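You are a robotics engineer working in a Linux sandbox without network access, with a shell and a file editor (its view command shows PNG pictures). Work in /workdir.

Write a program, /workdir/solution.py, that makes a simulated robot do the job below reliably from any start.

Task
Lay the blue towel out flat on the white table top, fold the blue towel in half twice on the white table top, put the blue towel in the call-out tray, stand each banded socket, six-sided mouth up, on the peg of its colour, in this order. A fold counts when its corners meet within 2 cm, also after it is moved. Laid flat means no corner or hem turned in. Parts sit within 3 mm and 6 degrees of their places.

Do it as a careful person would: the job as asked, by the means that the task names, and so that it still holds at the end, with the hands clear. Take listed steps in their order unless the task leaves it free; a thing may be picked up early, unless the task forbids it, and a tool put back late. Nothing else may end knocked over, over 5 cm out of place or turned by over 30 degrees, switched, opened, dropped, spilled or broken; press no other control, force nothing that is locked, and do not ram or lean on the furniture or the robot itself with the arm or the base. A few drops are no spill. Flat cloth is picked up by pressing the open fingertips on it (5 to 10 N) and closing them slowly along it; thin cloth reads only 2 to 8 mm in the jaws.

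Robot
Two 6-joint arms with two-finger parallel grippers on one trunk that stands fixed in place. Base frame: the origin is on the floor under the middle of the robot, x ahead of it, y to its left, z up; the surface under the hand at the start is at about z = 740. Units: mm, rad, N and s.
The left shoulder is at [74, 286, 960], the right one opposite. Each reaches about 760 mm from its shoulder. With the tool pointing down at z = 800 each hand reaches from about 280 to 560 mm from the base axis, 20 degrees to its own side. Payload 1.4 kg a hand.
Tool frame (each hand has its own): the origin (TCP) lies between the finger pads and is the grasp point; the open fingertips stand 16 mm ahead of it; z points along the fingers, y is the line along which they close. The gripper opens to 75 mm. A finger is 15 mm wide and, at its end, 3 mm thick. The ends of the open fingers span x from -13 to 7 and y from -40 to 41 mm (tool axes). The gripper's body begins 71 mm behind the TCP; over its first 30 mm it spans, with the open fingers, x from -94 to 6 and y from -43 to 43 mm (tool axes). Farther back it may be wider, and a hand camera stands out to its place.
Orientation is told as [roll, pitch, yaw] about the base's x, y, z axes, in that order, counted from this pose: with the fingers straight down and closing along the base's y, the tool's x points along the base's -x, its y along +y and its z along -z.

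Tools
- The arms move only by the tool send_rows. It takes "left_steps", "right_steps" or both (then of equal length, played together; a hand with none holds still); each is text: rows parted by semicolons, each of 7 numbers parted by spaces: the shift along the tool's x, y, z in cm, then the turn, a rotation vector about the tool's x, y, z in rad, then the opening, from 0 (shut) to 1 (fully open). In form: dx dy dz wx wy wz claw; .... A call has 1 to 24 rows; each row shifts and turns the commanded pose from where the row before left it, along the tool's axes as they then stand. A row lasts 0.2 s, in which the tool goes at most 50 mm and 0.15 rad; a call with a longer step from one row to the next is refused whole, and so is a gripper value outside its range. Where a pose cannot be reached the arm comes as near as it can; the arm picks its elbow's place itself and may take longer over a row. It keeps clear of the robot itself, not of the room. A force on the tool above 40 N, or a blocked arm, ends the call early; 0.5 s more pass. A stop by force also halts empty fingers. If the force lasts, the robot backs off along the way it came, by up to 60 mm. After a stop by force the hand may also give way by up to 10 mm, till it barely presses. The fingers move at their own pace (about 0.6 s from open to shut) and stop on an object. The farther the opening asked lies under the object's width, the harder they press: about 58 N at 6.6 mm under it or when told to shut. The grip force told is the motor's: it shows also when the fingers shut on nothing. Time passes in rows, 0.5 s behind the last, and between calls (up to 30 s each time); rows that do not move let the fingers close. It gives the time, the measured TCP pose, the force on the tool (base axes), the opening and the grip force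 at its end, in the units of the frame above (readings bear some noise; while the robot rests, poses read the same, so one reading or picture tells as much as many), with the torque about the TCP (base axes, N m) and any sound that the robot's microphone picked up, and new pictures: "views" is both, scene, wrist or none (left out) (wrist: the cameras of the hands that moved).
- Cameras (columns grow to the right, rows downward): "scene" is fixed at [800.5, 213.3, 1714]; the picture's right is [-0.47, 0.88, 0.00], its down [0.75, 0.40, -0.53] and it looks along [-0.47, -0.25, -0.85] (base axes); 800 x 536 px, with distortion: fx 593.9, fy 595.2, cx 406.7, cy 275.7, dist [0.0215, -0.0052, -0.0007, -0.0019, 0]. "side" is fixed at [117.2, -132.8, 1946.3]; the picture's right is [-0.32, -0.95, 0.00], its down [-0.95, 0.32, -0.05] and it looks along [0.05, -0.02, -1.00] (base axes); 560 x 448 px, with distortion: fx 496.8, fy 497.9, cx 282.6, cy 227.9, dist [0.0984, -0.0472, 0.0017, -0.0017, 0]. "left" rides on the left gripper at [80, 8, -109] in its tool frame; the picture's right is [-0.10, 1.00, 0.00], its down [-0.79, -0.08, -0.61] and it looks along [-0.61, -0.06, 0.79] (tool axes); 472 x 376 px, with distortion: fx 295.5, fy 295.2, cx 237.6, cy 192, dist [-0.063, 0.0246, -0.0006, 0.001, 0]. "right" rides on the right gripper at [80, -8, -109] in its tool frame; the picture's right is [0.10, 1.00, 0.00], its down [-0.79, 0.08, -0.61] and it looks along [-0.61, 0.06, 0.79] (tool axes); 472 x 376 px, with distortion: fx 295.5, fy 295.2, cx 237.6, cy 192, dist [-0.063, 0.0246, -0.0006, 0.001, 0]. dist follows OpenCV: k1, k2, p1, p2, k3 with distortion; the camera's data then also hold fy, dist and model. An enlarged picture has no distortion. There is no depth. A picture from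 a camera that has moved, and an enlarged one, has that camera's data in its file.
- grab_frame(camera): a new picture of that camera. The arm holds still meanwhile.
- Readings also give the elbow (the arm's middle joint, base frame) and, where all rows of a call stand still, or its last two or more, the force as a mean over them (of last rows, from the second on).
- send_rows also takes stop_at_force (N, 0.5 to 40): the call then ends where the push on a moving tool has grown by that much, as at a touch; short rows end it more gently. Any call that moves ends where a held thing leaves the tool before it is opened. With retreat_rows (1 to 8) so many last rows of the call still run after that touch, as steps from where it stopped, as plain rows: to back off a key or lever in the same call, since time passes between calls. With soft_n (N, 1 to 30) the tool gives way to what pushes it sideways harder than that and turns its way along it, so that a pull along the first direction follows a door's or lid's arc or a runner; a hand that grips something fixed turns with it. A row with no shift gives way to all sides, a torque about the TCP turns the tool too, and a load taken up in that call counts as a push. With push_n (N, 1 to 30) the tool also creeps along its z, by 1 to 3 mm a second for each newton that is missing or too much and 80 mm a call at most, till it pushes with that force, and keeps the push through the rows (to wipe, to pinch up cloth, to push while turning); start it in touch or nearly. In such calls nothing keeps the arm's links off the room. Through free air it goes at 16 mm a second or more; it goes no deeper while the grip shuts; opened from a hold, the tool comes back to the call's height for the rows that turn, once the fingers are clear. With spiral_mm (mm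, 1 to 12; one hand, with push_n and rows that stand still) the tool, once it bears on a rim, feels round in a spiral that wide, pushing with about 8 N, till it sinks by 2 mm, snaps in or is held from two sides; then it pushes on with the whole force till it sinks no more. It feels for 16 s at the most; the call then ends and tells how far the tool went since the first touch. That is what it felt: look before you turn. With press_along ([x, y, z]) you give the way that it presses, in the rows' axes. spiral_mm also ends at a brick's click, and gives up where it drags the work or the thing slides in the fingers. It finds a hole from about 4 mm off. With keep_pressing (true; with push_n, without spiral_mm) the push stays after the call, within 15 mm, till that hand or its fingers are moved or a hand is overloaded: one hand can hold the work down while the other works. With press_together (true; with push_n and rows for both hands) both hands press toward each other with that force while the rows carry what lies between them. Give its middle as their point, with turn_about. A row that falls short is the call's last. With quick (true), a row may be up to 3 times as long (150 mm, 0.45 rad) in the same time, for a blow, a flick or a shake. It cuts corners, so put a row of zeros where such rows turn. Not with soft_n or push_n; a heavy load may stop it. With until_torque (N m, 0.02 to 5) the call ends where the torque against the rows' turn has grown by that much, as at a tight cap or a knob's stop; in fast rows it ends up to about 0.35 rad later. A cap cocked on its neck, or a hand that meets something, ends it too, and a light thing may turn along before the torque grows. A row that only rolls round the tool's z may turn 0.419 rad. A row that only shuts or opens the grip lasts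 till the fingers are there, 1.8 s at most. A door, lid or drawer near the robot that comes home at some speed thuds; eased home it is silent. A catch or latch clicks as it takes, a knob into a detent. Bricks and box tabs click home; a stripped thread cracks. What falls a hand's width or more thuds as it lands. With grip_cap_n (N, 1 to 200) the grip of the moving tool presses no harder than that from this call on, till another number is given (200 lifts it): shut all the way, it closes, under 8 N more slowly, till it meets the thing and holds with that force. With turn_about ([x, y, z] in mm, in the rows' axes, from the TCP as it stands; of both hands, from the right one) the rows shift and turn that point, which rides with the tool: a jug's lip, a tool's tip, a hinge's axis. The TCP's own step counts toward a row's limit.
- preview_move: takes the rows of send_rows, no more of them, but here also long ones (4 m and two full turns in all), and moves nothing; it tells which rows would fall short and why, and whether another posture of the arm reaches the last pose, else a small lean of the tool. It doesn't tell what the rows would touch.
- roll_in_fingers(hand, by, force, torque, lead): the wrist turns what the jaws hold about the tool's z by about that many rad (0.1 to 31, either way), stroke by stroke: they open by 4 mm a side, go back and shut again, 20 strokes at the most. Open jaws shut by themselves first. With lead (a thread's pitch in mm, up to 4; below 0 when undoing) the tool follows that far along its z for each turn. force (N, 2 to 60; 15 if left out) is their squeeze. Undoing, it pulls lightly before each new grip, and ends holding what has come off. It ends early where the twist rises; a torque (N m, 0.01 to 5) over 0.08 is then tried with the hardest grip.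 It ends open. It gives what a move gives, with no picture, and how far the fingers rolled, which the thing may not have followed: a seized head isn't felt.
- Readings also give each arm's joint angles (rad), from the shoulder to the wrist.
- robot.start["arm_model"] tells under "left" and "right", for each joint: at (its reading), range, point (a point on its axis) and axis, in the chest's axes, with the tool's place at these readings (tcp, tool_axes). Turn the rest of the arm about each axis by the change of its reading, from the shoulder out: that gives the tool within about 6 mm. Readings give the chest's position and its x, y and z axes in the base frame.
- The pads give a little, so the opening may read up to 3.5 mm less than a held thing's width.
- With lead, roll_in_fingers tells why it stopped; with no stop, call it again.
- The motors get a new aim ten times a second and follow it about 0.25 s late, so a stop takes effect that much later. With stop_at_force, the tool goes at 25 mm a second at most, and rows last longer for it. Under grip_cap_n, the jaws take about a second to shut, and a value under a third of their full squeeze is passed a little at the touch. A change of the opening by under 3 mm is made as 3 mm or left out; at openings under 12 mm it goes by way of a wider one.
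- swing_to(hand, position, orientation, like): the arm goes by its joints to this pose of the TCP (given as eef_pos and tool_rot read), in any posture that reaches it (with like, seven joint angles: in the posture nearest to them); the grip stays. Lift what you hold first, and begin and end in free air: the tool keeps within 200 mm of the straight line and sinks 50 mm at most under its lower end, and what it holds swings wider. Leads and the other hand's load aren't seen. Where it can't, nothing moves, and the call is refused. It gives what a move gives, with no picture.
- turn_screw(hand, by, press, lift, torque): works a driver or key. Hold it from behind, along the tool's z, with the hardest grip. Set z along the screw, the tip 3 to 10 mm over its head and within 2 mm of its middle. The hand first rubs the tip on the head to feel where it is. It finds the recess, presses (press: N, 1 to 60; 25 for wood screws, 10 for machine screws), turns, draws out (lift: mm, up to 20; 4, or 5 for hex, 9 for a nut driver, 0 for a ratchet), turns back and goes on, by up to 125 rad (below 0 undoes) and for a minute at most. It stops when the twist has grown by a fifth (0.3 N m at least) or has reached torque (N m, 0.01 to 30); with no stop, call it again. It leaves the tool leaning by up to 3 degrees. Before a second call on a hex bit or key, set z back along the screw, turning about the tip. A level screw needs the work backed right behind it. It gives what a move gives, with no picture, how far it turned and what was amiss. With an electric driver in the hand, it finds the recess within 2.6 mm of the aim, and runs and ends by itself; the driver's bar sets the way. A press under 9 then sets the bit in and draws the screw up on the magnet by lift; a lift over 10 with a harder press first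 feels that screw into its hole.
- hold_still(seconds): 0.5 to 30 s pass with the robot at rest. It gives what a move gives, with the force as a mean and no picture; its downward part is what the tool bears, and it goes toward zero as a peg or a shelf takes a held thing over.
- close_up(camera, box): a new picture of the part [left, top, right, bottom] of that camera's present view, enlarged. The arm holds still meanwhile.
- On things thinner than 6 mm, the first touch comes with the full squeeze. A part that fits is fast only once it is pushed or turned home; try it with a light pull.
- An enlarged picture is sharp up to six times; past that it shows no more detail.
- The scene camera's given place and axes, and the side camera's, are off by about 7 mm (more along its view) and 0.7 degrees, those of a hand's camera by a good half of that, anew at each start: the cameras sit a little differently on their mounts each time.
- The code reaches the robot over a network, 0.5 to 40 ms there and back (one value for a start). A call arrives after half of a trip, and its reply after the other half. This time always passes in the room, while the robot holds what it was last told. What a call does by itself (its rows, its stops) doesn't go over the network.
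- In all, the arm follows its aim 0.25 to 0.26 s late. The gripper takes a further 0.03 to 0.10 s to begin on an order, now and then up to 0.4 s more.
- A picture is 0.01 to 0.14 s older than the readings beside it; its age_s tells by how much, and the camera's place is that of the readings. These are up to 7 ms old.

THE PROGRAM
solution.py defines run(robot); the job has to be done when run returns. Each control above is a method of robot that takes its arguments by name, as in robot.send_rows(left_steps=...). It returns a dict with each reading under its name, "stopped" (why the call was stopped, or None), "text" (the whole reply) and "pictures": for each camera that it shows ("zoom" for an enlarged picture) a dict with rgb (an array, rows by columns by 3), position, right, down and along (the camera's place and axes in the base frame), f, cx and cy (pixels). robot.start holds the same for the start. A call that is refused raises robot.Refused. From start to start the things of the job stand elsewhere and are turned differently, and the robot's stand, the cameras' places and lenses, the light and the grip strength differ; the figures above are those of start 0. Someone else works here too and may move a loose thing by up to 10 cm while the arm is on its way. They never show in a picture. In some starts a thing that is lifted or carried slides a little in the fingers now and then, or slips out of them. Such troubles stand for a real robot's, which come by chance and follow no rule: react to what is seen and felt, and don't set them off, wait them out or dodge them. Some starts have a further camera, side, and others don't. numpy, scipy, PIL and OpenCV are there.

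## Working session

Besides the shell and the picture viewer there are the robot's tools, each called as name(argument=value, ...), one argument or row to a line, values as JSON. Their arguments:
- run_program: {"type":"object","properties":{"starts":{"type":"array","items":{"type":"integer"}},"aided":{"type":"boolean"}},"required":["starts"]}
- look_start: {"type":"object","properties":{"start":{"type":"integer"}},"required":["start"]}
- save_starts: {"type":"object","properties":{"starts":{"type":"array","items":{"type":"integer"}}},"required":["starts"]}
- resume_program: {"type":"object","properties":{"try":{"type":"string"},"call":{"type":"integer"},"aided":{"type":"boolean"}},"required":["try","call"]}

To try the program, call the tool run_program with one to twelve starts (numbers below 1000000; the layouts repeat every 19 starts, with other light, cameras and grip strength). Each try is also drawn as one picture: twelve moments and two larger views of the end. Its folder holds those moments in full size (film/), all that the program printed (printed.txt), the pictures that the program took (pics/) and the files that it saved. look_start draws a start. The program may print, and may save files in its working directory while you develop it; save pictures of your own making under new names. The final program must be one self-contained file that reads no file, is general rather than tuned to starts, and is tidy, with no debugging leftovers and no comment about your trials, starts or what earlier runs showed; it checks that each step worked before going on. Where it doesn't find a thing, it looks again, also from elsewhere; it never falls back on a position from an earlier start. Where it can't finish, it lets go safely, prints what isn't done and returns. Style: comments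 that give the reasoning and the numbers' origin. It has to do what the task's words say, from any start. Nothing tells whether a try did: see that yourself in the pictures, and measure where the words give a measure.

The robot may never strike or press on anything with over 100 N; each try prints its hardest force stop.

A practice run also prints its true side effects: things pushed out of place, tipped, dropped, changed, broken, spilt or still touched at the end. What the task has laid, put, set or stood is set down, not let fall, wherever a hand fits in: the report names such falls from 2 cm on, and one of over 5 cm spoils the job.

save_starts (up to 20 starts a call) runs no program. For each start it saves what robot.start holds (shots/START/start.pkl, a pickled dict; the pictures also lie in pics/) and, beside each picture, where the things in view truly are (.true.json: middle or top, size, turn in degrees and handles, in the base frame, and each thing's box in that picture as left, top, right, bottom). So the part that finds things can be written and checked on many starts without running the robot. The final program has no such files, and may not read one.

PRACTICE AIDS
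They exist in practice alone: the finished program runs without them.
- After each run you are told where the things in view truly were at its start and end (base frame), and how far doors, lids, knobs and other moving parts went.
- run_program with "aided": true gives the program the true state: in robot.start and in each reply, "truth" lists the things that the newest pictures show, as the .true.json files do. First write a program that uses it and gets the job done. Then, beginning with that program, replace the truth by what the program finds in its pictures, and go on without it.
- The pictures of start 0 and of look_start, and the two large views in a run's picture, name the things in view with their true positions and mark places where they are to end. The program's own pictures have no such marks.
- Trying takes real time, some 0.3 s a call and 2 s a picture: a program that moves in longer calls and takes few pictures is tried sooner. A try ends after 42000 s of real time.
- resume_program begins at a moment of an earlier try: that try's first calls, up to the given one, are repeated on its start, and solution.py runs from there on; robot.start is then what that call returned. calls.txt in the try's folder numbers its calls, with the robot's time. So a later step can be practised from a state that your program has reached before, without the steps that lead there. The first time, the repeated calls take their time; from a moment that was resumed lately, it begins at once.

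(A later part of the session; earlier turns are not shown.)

View /workdir/tmp/a.png

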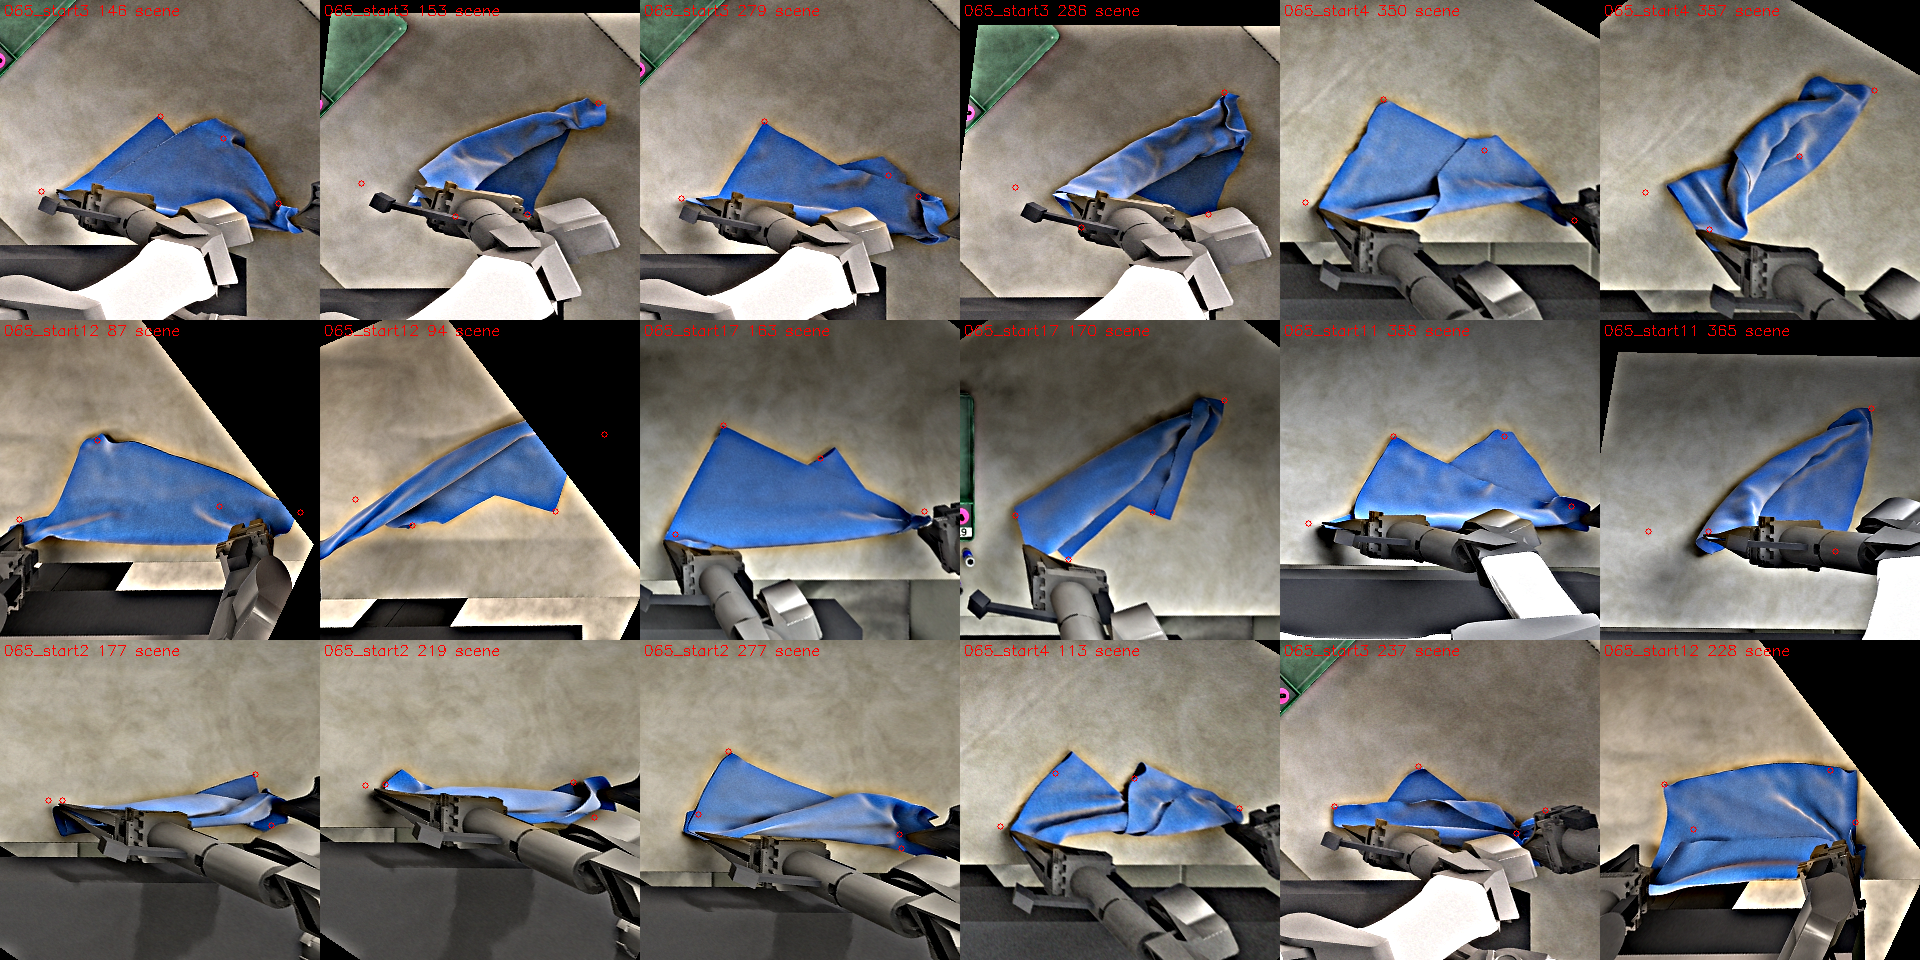

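```bash
cd /workdir && wc -l src/*.py && cat src/62_lay.py
```

```text
   152 src/10_geometry.py
    80 src/20_view.py
   266 src/30_rig.py
   268 src/40_rail.py
    78 src/45_table.py
   179 src/50_outline.py
   218 src/60_towel.py
   260 src/62_lay.py
   309 src/64_fold.py
   203 src/70_sight.py
   304 src/72_sockets.py
   226 src/74_handle.py
   103 src/80_job.py
  2646 total


# ----------------------------------------------------------------------------------------------
# Laying the towel out flat
# ----------------------------------------------------------------------------------------------

BITE = 18.0      # how far over its tip a hanging corner is taken
TIP_Z = 1030.0   # just over the shoulders, where level fingers reach freely
HANG_Z = 1500.0  # from here the longest hang ends at TIP_Z
GRIP_INSET = 19.0  # from a side hem to the middle of the pinch
DROP = TOWEL_SHORT - HELD  # how far the towel hangs under a pinched long hem


class Laying(Cloth):
    """Hangs the towel from a long hem and draws it onto the table, till it lies flat.

    What hung lowest comes to lie cleanly. So the towel is first drawn outward, which leaves
    clean corners on the near side, and then by those toward the robot.
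    """

    def __init__(self, shop):
        super().__init__(shop)
        self.known_corner = None
        self.random = np.random.default_rng(0)  # varies the choice of corner, so that a failure is not repeated

    def lay_out(self, anew):
        """Returns the flat towel's outline. With `anew`, it is not left as it lies even if that is flat."""
        lane, tries, last = self.lane, 0, None
        while not self.shop.out_of_time():
            outlines = self.survey()
            outline = outlines[0]
            near_good, far_good = self.good_hems(outline)
            if near_good and far_good and not anew:
                return outline
            anew = False
            ends = [outline.extreme(-lane.out + way * lane.side) for way in (-1, 1)]
            if last == 'inward' and far_good and outline.area > 0.86 * TOWEL_AREA:
                self.smooth_near_hem(outline, ends)
                last = 'wiped'
                continue
            open_enough = outline.area > 0.55 * TOWEL_AREA and dist(*ends) > 0.72 * TOWEL_LONG
            grips = [self.plan_pinch(outline, hand, end, heading(ends[1] - ends[0])) for hand, end in zip(HANDS, ends)] \
                if open_enough and tries < 3 else [None]
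            if all(grips):
                corners = self.likely_corners(outlines)
                sharp = all(any(dist(c.point, end) < 12 and c.trust > 0.2 for c in corners) for end in ends)
                print('near hem', fmt(ends), '%.0f' % dist(*ends), last, sharp)
                span = self.pinch_corners({hand: (end, *grip[1:]) for hand, end, grip in zip(HANDS, ends, grips)}) \
                    and self.hang(DROP + 70, taut=abs(dist(*ends) - TOWEL_LONG) < 8)
                whole_hem = span and abs(span + 2 * GRIP_INSET - TOWEL_LONG) < 25
                tries += 0.5 if whole_hem else 1
                last = 'inward' if whole_hem and (last == 'outward' or last == 'wiped' and sharp and far_good) else 'outward'
            else:
                tries, last = 0, 'outward'
                span = self.take_any_corner(outlines) and self.take_lowest_corner() and self.take_long_hem()
            print('LAY', last, span)
            if not (span and (self.lay_inward(span) if last == 'inward' else self.lay_outward(span))):
                last = None
                self.put_down()
        raise GiveUp('the towel would not lie flat')

    def good_hems(self, outline):
        """Whether the near part and the far hem lie flat. A hem turned in makes a side short,
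        a corner turned in leaves it blunt."""
        box = outline.rectangle(self.lane.side)
        short_by = np.array([TOWEL_LONG, TOWEL_SHORT] * 2) - dist(box, np.roll(box, -1, 0))
        blunt = dist(box[:, None], outline.rim).min(1)
        print('flat? short by %s area %.3f blunt %s' % (fmt(short_by), outline.area / TOWEL_AREA, fmt(blunt)))
        return (outline.area > 0.975 * TOWEL_AREA and np.abs(short_by).max() < 9 and blunt[:2].max() < 8,
                abs(short_by[2]) < 11 and blunt[2:].max() < 8)

    def smooth_near_hem(self, outline, ends):
        """Wipes out what the pinches have left of their ridges. Near the chest, the fingers tilt to stay clear of it."""
        rig, lane, poses = self.rig, self.lane, {}
        room = np.clip(min(self.shop.edge.depth(ends).min() - 10, ((ends - lane.origin) @ lane.out).min() + 12), 0, 35)
        for hand, end in zip(HANDS, ends):
            spot = outline.pinch_spot(end, aim(heading(lane.side)), 0, INSET, self.shop.free_for_fingers)
            if spot is None:
                return
            axes = [trailing(aim(heading(lane.side), lean), lane.out, tilt) for lean in np.arange(0, 0.85, 0.1) for tilt in (0, 0.2, 0.4, 0.6)]
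            R = next((R for R in axes if all(rig.room(hand, spot - step * lane.out, R) > 0.06 for step in (0, room))), None)
            poses[hand] = None if R is None else self.aim_at_corner(hand, end, spot, R, 0, INSET - 2)
            if poses[hand] is None:
                return
        if self.touch_down(poses, 0.0, WIPE_FORCE):
            self.wipe([(room / 8, 2.5, 0)] * 8)

    def likely_corners(self, outlines):
        """The first outline's corners. One that lies on the table is in the same place in all views."""
        corners = outlines[0].corners()
        for other in outlines[1:]:
            seconds = other.corners()
            for corner in corners:
                same = [c.trust for c in seconds if dist(c.point, corner.point) < 12]
                corner.trust = (corner.trust + max(same, default=0.0)) / 2
        return corners

    def take_any_corner(self, outlines):
        """The right hand pinches what looks most like a corner; the nearer it is, the longer the towel hangs.

        What it cannot reach, the left hand takes, so as to put it down in the lane.
        """
        outline, corners = outlines[0], self.likely_corners(outlines)
        for hand in ('right', 'left'):
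            choices = []
            for corner in corners:
                grip = self.plan_pinch(outline, hand, corner.point, heading(corner.point - outline.middle) + np.pi / 2)
                if grip:
                    known = self.known_corner is not None and dist(corner.point, self.known_corner) < 45
                    worth = corner.trust + known + dist(corner.point, outline.middle) / 300 - grip[0] / 200 + self.random.uniform(0, 0.2)
                    choices.append((worth, corner.point, *grip[1:]))
            if choices:
                self.known_corner = None
                return self.pinch_corners({hand: max(choices, key=lambda choice: choice[0])[1:]}) and hand == 'right'
        return False

    def hanging_place(self):
        """A spot over the lane that is far enough from both shoulders for level fingers."""
        spots = np.array([self.lane.place(out, side) for out in range(100, 300, 20) for side in range(0, 400, 20)])
        cost = (np.abs(dist(spots, SHOULDER['left']) - 590) + 2 * np.maximum(320 - dist(spots, SHOULDER['right']), 0)
                + 2 * np.maximum(dist(spots, SHOULDER['right']) - 400, 0) + np.maximum(150 - self.shop.gap(spots), 0))
        return spots[cost.argmin()]

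    def take_lowest_corner(self):
        """Wherever the towel hangs from, its lowest point is a corner. The left hand takes that in the air."""
        rig, place = self.rig, self.hanging_place()
        yaw = heading(place - SHOULDER['right'])
        clear = 200 if self.lane.gap(rig.tip('right')) < 30 else LONGEST_HANG
        if not self.carry({'right': [rig.within_reach('right', at_height(rig.tip('right'), TABLE_Z + clear), rig.axes('right')),
                                     (at_height(place, max(1200, TABLE_Z + clear)), aim(yaw, 1.1)), (at_height(place, HANG_Z), aim(yaw, 1.95))]}, speed=200):
            return False
        yaw = heading(place - SHOULDER['left'])
        lowest = at_height(place, TIP_Z)
        for _ in range(4):
            rig.jaws['left'] = FULL_OPENING
            held, views = rig.tip('right'), []
            for turn, back in ((0, 220), (-0.6, 190), (0.5, 190), (0, 90)):
                lean = 1.5 if back > 100 else 1.6 + max(lowest[2] - 1020, 0) / 550
                R = aim(yaw + (-0.1 if turn > 0 else turn), lean)  # facing it from the right, the wrist would meet the post
                rig.move({'left': rig.way_to('left', lowest - back * aim(yaw + turn, lean)[:, 2], R)}, speed=240, rest=1)
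                views.append(rig.look('left'))
                if turn >= 0:
                    lowest = lowest_point(views, held, lambda view, points: rig.clear_of_fingers('left', view, points))
                if lowest is None or not self.holds('right'):
                    return False
                if lowest[2] > TIP_Z + 90 and held[2] > HANG_Z - 30:  # a short hang is lowered to the left hand
                    self.carry({'right': [(held - min(lowest[2] - TIP_Z, 200) * UP, rig.axes('right'))]}, speed=150)
                    lowest = at_height(place, TIP_Z)
                    break
            else:
                print('lowest', fmt(lowest)); true_corners()
                rig.go('left', lowest + BITE * UP + 26 * R[:, 2], R, speed=100, rest=1)
                rig.set_jaws('left', [50, 25, 0, 0, 0])
                if self.holds('left'):
                    return True
                rig.jaws['left'] = FULL_OPENING
                rig.shift('left', -130 * R[:, 2])
        return False

    def take_long_hem(self):
        """The left hand keeps its corner while the right one moves to the other end of its long hem.

        Held by a diagonal, the towel lies down as two triangles. The long hem must be the upper
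        one's, since what lies on a hem stays draped over it when it is lifted; laying the towel
        outward instead puts the other triangle on top. Returns the hands' span.
        """
        rig, lane = self.rig, self.lane
        span = self.hang(DROP + 100)
        # Under a diagonal the side corners hang 170 to 250 mm deep.
        if not (span and self.carry(self.hem_poses(span, [(lane.depth, 290), (lane.depth, 255), (lane.depth - 150, 170), (60, 30), (40, 20)]), speed=130)):
            return None
        self.middle = lane.place(TOWEL_SHORT / 2, span / 2)
        outline, corner = self.free_hem_end(0.8)
        if corner is None and span > 400:
            if not (self.carry(self.hem_poses(span, [(60, 200), (15, 290)]), speed=170)
                    and self.carry(self.hem_poses(span, [(15, 255), (170, 165), (300, 30), (320, 20)],
                                                  [(15, 255), (110, 190), (150, 110), (150, 100)]), speed=130)):
                return None
            self.let_go(['right'])
            rig.park(['right'])
            outline, corner = self.free_hem_end(0.5)
        else:
            self.let_go(['right'])
        grip = corner is not None and self.plan_pinch(outline, 'right', corner, heading(corner - rig.tip('left')))
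        if grip and self.pinch_corners({'right': (corner, *grip[1:])}):
            return self.hang(DROP + 130)
        # The kept corner is a true one. Hung from that next time, the towel comes down by a diagonal.
        if self.carry({'left': rig.carry_poses('left', [lane.place(70, 0, 2 * SET_DOWN)], heading(lane.side))}, speed=100):
            self.known_corner = rig.tip('left')
            self.let_go(['left'])
        return None

    def free_hem_end(self, evidence):
        """An outline and the corner in it from which a long hem runs uncovered to the left hand, or None."""
        held, other = self.rig.tip('left'), self.rig.tip('right')
        outlines = self.survey(park=False)
        choices = [(outline.hem_evidence(corner.point, held), corner.trust, outline, corner.point)
                   for outline in outlines for corner in outline.corners()
                   if 0.75 < np.linalg.norm(corner.point - held) / TOWEL_LONG < 1.03 and dist(corner.point, other) > 150]
        print('hem ends', ' '.join('%s %.2f %.2f' % (fmt(c[3]), c[0], c[1]) for c in choices))
        choices = [choice for choice in choices if choice[0] > evidence]
        return max(choices, key=lambda choice: choice[0] + choice[1] / 2)[2:] if choices else (None, None)

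    def hang(self, up, taut=False):
        """Lifts the towel between the hands and pulls it taut. Returns their span, or None if it slipped."""
        rig = self.rig
        span = np.linalg.norm(rig.tip('right') - rig.tip('left')) - (0 if taut else 10)
        ends = self.hem_poses(span, [(150, up)])
        rise = max(TABLE_Z + 190 - min(rig.tip(hand)[2] for hand in HANDS), 0)
        if not self.carry({hand: [rig.within_reach(hand, rig.tip(hand) + rise * UP, rig.axes(hand))] + ends[hand] for hand in HANDS}, speed=170):
            return None
        if not all(rig.reached(hand, ends[hand][0][0]) for hand in HANDS) and not self.carry(ends):
            return None
        span = span if taut else self.stretch()
        print('span', span); rig.look('scene'); true_corners()
        return span

    def stretch(self):
        """The right hand creeps away till the cloth is taut. The push is told beyond the joints'
        friction, which would set off a stop by force at once."""
        rig, span = self.rig, 0.0
        while all(map(self.holds, HANDS)):
            line = rig.tip('right') - rig.tip('left')
            if np.linalg.norm(line) < span + 12 or np.linalg.norm(line) > TOWEL_DIAGONAL:
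                return np.linalg.norm(line) - 12  # this much the pull has stretched it
            span = np.linalg.norm(line)
            rig.set_jaws('right', [0] * 12, push_n=4.0, press_along=(rig.axes('right').T @ unit(line)).tolist())
        return None

    def lay_outward(self, span):
        """The lower hem meets the table on a gentle slope, which turns it backward wherever it hangs
        between 170 and 260 mm deep. How the held hem lands does not matter."""
        last = min(self.lane.depth - 40, 290)
        if not self.carry(self.hem_poses(span, [(10, 310), (10, 265), (145, 170), (last, 75), (last - 70, 20)]), speed=130):
            return False
        self.let_go(HANDS)
        self.middle = self.lane.place(TOWEL_SHORT / 2, span / 2)
        return True

    def lay_inward(self, span):
        """Draws the towel toward the robot. The hem hangs over the pinch's ridge like a flap; sinking
        a little backward at the end turns it forward, under the leading fingertips."""
        first = self.lane.depth
        last = max(first - 290, 90)  # the near hem ends 90 mm nearer than this
        touch = first - last - 190  # the rest of the way lays the hanging length down
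        way = [(first, DROP + 40), (first, DROP + 18), (first - touch, DROP - 30), (last + 40, 62), (last, 50)]
        if not self.carry(self.hem_poses(span, way), speed=130):
            return False
        down = self.hem_poses(span, [(last + 15, SET_DOWN)])
        for hand, [(tip, R)] in down.items():  # level jaws keep the gripper's body off the chest
            lean = self.rig.least_lean(hand, [tip, tip - 60 * self.lane.out], yaw_of(R))
            down[hand] = [(tip, R if lean is None else aim(yaw_of(R), lean))]
        if not self.carry(down, speed=SLOW):
            return False
        # The fingertips press on the cloth and open, the trailing ones at rest; then they wipe the ridge flat.
        opening = PINCH_OPENING + 8
        self.rig.set_jaws(HANDS, [0] * 8, **self.pressing(HANDS, WIPE_FORCE + 0.5))
        self.wipe([(opening / 16, 0, opening * k / 8) for k in range(1, 9)] + [(5, 1.5, opening)] * 8)
        self.middle = self.lane.place(TOWEL_SHORT / 2, span / 2)
        return True
```

```bash
cd /workdir && cat src/60_towel.py
```

```text
# ----------------------------------------------------------------------------------------------
# Taking hold of the towel and letting it go
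# ----------------------------------------------------------------------------------------------

PINCH_OPENING = 48.0  # the towel is stiff: between fingers much closer than 40 mm it does not buckle up
PINCH_FORCE = 7.0     # the task asks for 5 to 10 N
WIPE_FORCE = 2.5      # enough to draw the whole towel along
INSET = 9.0           # of the fingertips from the outline
HELD = INSET + 1.5 + PINCH_OPENING  # from the hem to where the cloth leaves the inner finger
SET_DOWN = 8.0        # height of the fingers' ends over the cloth's bed when they let go
SLOW = 60.0           # mm/s near things: the arm stops 0.25 s late, and at this pace stays well under 100 N
ARM_GAP = 60.0
LONGEST_HANG = 500.0  # held this high near a corner, the towel clears the tray and the sockets


class Cloth:
    def __init__(self, shop):
        self.shop, self.rig, self.lane = shop, shop.rig, shop.lane
        self.middle = shop.lane.place(TOWEL_SHORT / 2, 100)

    def survey(self, park=True):
        """The towel's outlines in the fixed cameras, the one seen most from above first."""
        rig, shop = self.rig, self.shop
        if park:
            rig.park()
        for half in (340, 520):
            square = [self.middle + (x, y, 0) for x in (-half, half) for y in (-half, half)]
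            views = [rig.look_at(name, square) for name in rig.fixed]
            outlines = [o for o in (Outline(view, self.middle, half + 100, shop.rail.covers) for view in views) if o.found]
            whole = [o for o in outlines if self.in_full_view(o)]
            if whole or not park:
                break
        outlines = sorted(whole or outlines, key=lambda o: -unit(o.view.p - o.middle)[2])
        if not outlines:
            raise GiveUp('the towel was not found')
        self.middle = outlines[0].middle
        return outlines

    def in_full_view(self, outline):
        arms = np.vstack([self.rig.body(hand, *self.rig.pose(hand)) for hand in HANDS])
        view, rim = outline.view, outline.rim[::10]
        sights = (rim - view.p) / np.linalg.norm(rim - view.p, axis=1, keepdims=True)
        return view.shows(rim, 3).all() and np.linalg.norm(np.cross(sights[:, None], arms - view.p), axis=-1).min() > 40

    def holds(self, hand):
        return self.rig.jaws[hand] == 0 and self.rig.opening(hand) > 0.7  # empty jaws read 0, cloth 1.3 mm or more

    def plan_pinch(self, outline, hand, corner, yaw):
        """Cost, spot and tool axes of the best pinch at a corner, or None if it is out of reach.

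        The ridge should run along `yaw`, where the cloth will be pulled taut; it then leaves no pleat.
        """
        rig, best = self.rig, None
        for turn in (0, 0.25, -0.25, 0.5, -0.5, 0.8, -0.8, 1.2, -1.2, 1.57):
            for flip in (0, np.pi):
                cost = 40 * abs(turn) + 8 * flip
                spot = outline.pinch_spot(corner, aim(yaw + turn), PINCH_OPENING, INSET, self.shop.free_for_fingers)
                if spot is None or (best and cost + dist(spot, corner) >= best[0]):
                    continue
                lean = rig.least_lean(hand, [spot, spot + 40 * UP], yaw + turn + flip)
                if lean is None:
                    continue
                R = aim(yaw + turn + flip, lean)
                cost += dist(spot, corner) + 25 * abs(lean)
                if (best is None or cost < best[0]) and min(rig.arm_gap({hand: (spot + up * UP, R)}) for up in (0, 65, 130)) > ARM_GAP:
                    best = cost, spot, R
        return best

    def hover(self, hand, spot, R, height):
        """Brings the open hand over a spot. Returns its camera's view, or None if it did not get there."""
        rig = self.rig
        rig.jaws[hand] = FULL_OPENING
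        over = rig.within_reach(hand, at_height(spot, TABLE_Z) + height * R[:, 2] / R[2, 2], R)
        rig.move({hand: rig.way_to(hand, *over)}, speed=240, rest=1)
        return rig.look(hand) if rig.reached(hand, over[0]) else None

    def aim_at_corner(self, hand, corner, spot, R, opening, inset):
        """The hand's own camera settles the last millimetres. None if the towel no longer lies as it was seen."""
        view = self.hover(hand, spot, R, 65)
        near = view and Outline(view, spot, 130, self.shop.rail.covers, least_area=1200)
        exact = near.pinch_spot(corner, R, opening, inset, self.shop.free_for_fingers) if near and near.found else None
        if exact is None or dist(exact, spot) > 30:
            return None
        return self.rig.within_reach(hand, at_height(exact, self.shop.bed(exact)), R, margin=0.02)

    def pinch_corners(self, grips):
        """Takes the cloth at corners: {hand: (corner, spot, axes)}."""
        for opening, inset in ((PINCH_OPENING, INSET), (PINCH_OPENING + 8, INSET + 5)):
            poses = {}
            for hand in [hand for hand in grips if not self.holds(hand)]:
                poses[hand] = self.aim_at_corner(hand, *grips[hand], opening, inset)
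                if poses[hand] is None:
                    return False
            if not poses or self.close_on(poses, opening):
                return True
        return False

    def aim_at(self, outline, poses, height):
        """Corrects poses on the flat or folded towel by the hands' cameras, which see its hems from `height`.
        None if the towel no longer lies as it was seen."""
        exact = {}
        for hand, (spot, R) in poses.items():
            view = self.hover(hand, spot, R, height / R[2, 2] ** 2)  # a leaning camera sees the table only far ahead
            spot = view and outline.as_seen(spot, view, lambda points: self.rig.clear_of_fingers(hand, view, points))
            if spot is None:
                return None
            exact[hand] = at_height(spot, TABLE_Z), R
        return exact

    def pressing(self, hands, force):
        down = unit(sum(self.rig.axes(hand).T @ -UP for hand in hands))
        return dict(push_n=force, press_along=down.tolist())

    def slide_jaws(self, hands, opening, force, motion=lambda a, b: np.zeros(6)):
        """Opens or shuts fingertips that press on the cloth, 6 mm a row. `motion` gives the hand's shift
        and turn in the base's axes while the opening goes from a to b."""
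        rig = self.rig
        rig.jaws.update({hand: opening for hand in hands})
        for _ in range(5):  # a ridge that buckles between the fingers can pass for a loss and end the call
            now = max(rig.opening(hand) for hand in hands)
            openings = np.r_[np.linspace(now, opening, int(abs(opening - now) / 6) + 2), opening, opening]
            rows = {hand: [] for hand in hands}
            for hand in hands:
                R = rig.axes(hand)
                for a, b in zip(openings, openings[1:]):
                    shift, turn = np.split(motion(a, b), 2)
                    rows[hand].append(np.r_[R.T @ shift / 10, R.T @ turn, b / FULL_OPENING])
                    R = rot(turn) @ R
            if 'left the tool' not in (rig.send(rows, **self.pressing(hands, force))['stopped'] or ''):
                break

    def touch_down(self, poses, opening, force, thick=2.0):
        rig, hands = self.rig, list(poses)
        rig.jaws.update({hand: opening for hand in hands})
        for height, speed in ((45, 150), (thick + 12, SLOW), (thick + 5, SLOW)):  # each step makes good what the last one fell short of
            goals = {hand: [(spot + height * UP, R)] for hand, (spot, R) in poses.items()}
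            if rig.move(goals, speed=speed)['stopped'] or not all(rig.reached(hand, goals[hand][0][0]) for hand in hands):
                return False
        for hand in hands:
            rig.set_jaws(hand, [opening] * 8, **self.pressing([hand], force))
        return True

    def close_on(self, poses, opening=PINCH_OPENING, force=PINCH_FORCE, thick=2.0, **motion):
        if not self.touch_down(poses, opening, force, thick):
            return False
        rig = self.rig
        self.slide_jaws(list(poses), 0, force, **motion)
        return self.carry({hand: [(at_height(rig.tip(hand), spot[2] + 25 + thick), rig.axes(hand) if motion else R)]
                           for hand, (spot, R) in poses.items()}, speed=100)

    def carry(self, paths, **options):
        """Moves hands that hold cloth. Tells whether they got there and all still hold it."""
        for _ in range(6):
            stopped = self.rig.move(paths, **options)['stopped']
            if not (stopped and 'left the tool' in stopped and all(map(self.holds, paths))):
                break
            # A ridge that settles in the jaws can pass for a loss and end the call; go on from there.
            passed = min(np.linalg.norm([pose[0] - self.rig.tip(hand) for pose in path], axis=1).argmin() for hand, path in paths.items())
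            paths = {hand: path[passed:] for hand, path in paths.items()}
        return not stopped and all(map(self.holds, paths))

    def let_go(self, hands, along=np.zeros(3)):
        """Opens the fingers. Moving by half the opening meanwhile keeps the trailing finger at rest."""
        rig = self.rig
        rig.jaws.update({hand: PINCH_OPENING for hand in hands})
        rig.shift(hands, along * PINCH_OPENING / 2, speed=SLOW, rest=2)
        rig.shift(hands, UP * 50, speed=120)

    def back_off(self, hand):
        """Opens the fingers and draws them out of the cloth the way they point."""
        self.rig.set_jaws(hand, [30] * 2)
        self.rig.shift(hand, -90 * self.rig.axes(hand)[:, 2], speed=120)

    def wipe(self, steps):
        """Both hands press lightly on the near corners and draw them toward the robot and apart.

        A step is (toward, apart, opening). Pressing harder, the fingertips would stick to the table.
        """
        rig, lane = self.rig, self.lane
        rig.jaws.update({hand: steps[-1][2] for hand in HANDS})
        rig.send({hand: [np.r_[rig.axes(hand).T @ (way * apart * lane.side - near * lane.out) / 10, 0, 0, 0, gap / FULL_OPENING]
                         for near, apart, gap in steps] for hand, way in zip(HANDS, (-1, 1))}, **self.pressing(HANDS, WIPE_FORCE))
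        rig.move({hand: [(rig.tip(hand) + by, rig.axes(hand)) for by in (20 * UP, 60 * UP + 20 * lane.out)] for hand in HANDS}, speed=120)

    def put_down(self):
        """Draws whatever is still held onto the lane in a line, so that nothing falls and no heap forms."""
        rig, lane = self.rig, self.lane
        if all(map(self.holds, HANDS)) and np.linalg.norm(rig.tip('left') - rig.tip('right')) < 220:  # too close to move side by side
            self.back_off('left')
        hands = [hand for hand in HANDS if self.holds(hand)]
        rig.park([hand for hand in HANDS if hand not in hands])
        paths = {}
        for hand in hands:
            tip, way = rig.tip(hand), []
            if tip[2] > TABLE_Z + 60 or lane.gap(tip) > 30:
                side = np.clip((tip - lane.origin) @ lane.side, 15, TOWEL_LONG)
                first, last = (side, side) if len(hands) == 2 else (60, 400) if hand == 'right' else (120, 15)
                high = max(tip[2] - TABLE_Z, 220) if lane.gap(tip) < 30 else max(tip[2] - TABLE_Z, LONGEST_HANG)
                way = [at_height(tip, TABLE_Z + high), lane.place(240, first, high), lane.place(240, first, min(high, 380))]
                tip = lane.place(60, last)
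            paths[hand] = rig.carry_poses(hand, way + [at_height(tip, CLOTH_Z + 2 * SET_DOWN)], yaw_of(rig.axes(hand)))
        if hands:
            self.carry(paths, speed=150)
            self.let_go(hands)
            self.middle = lane.place(TOWEL_SHORT / 2, TOWEL_LONG / 2)

    def hem_poses(self, span, way, left_way=None):
        """Poses that lead the hem between the hands along (out, up) over the lane; the left end may lag."""
        rig, lane, inset = self.rig, self.lane, 15.0
        line = rig.tip('right') - rig.tip('left')
        turn = wrap(heading(lane.side) - heading(line)) if dist(line, [0, 0]) > 150 else 0.0
        left_way = left_way or way
        sides = np.sqrt(span ** 2 - (np.subtract(way, left_way) ** 2).sum(1))
        return {'left': rig.carry_poses('left', [lane.place(out, inset, up) for out, up in left_way], heading(lane.side)),
                'right': rig.carry_poses('right', [lane.place(out, inset + side, up) for (out, up), side in zip(way, sides)],
                                         yaw_of(rig.axes('right')) + turn)}
```

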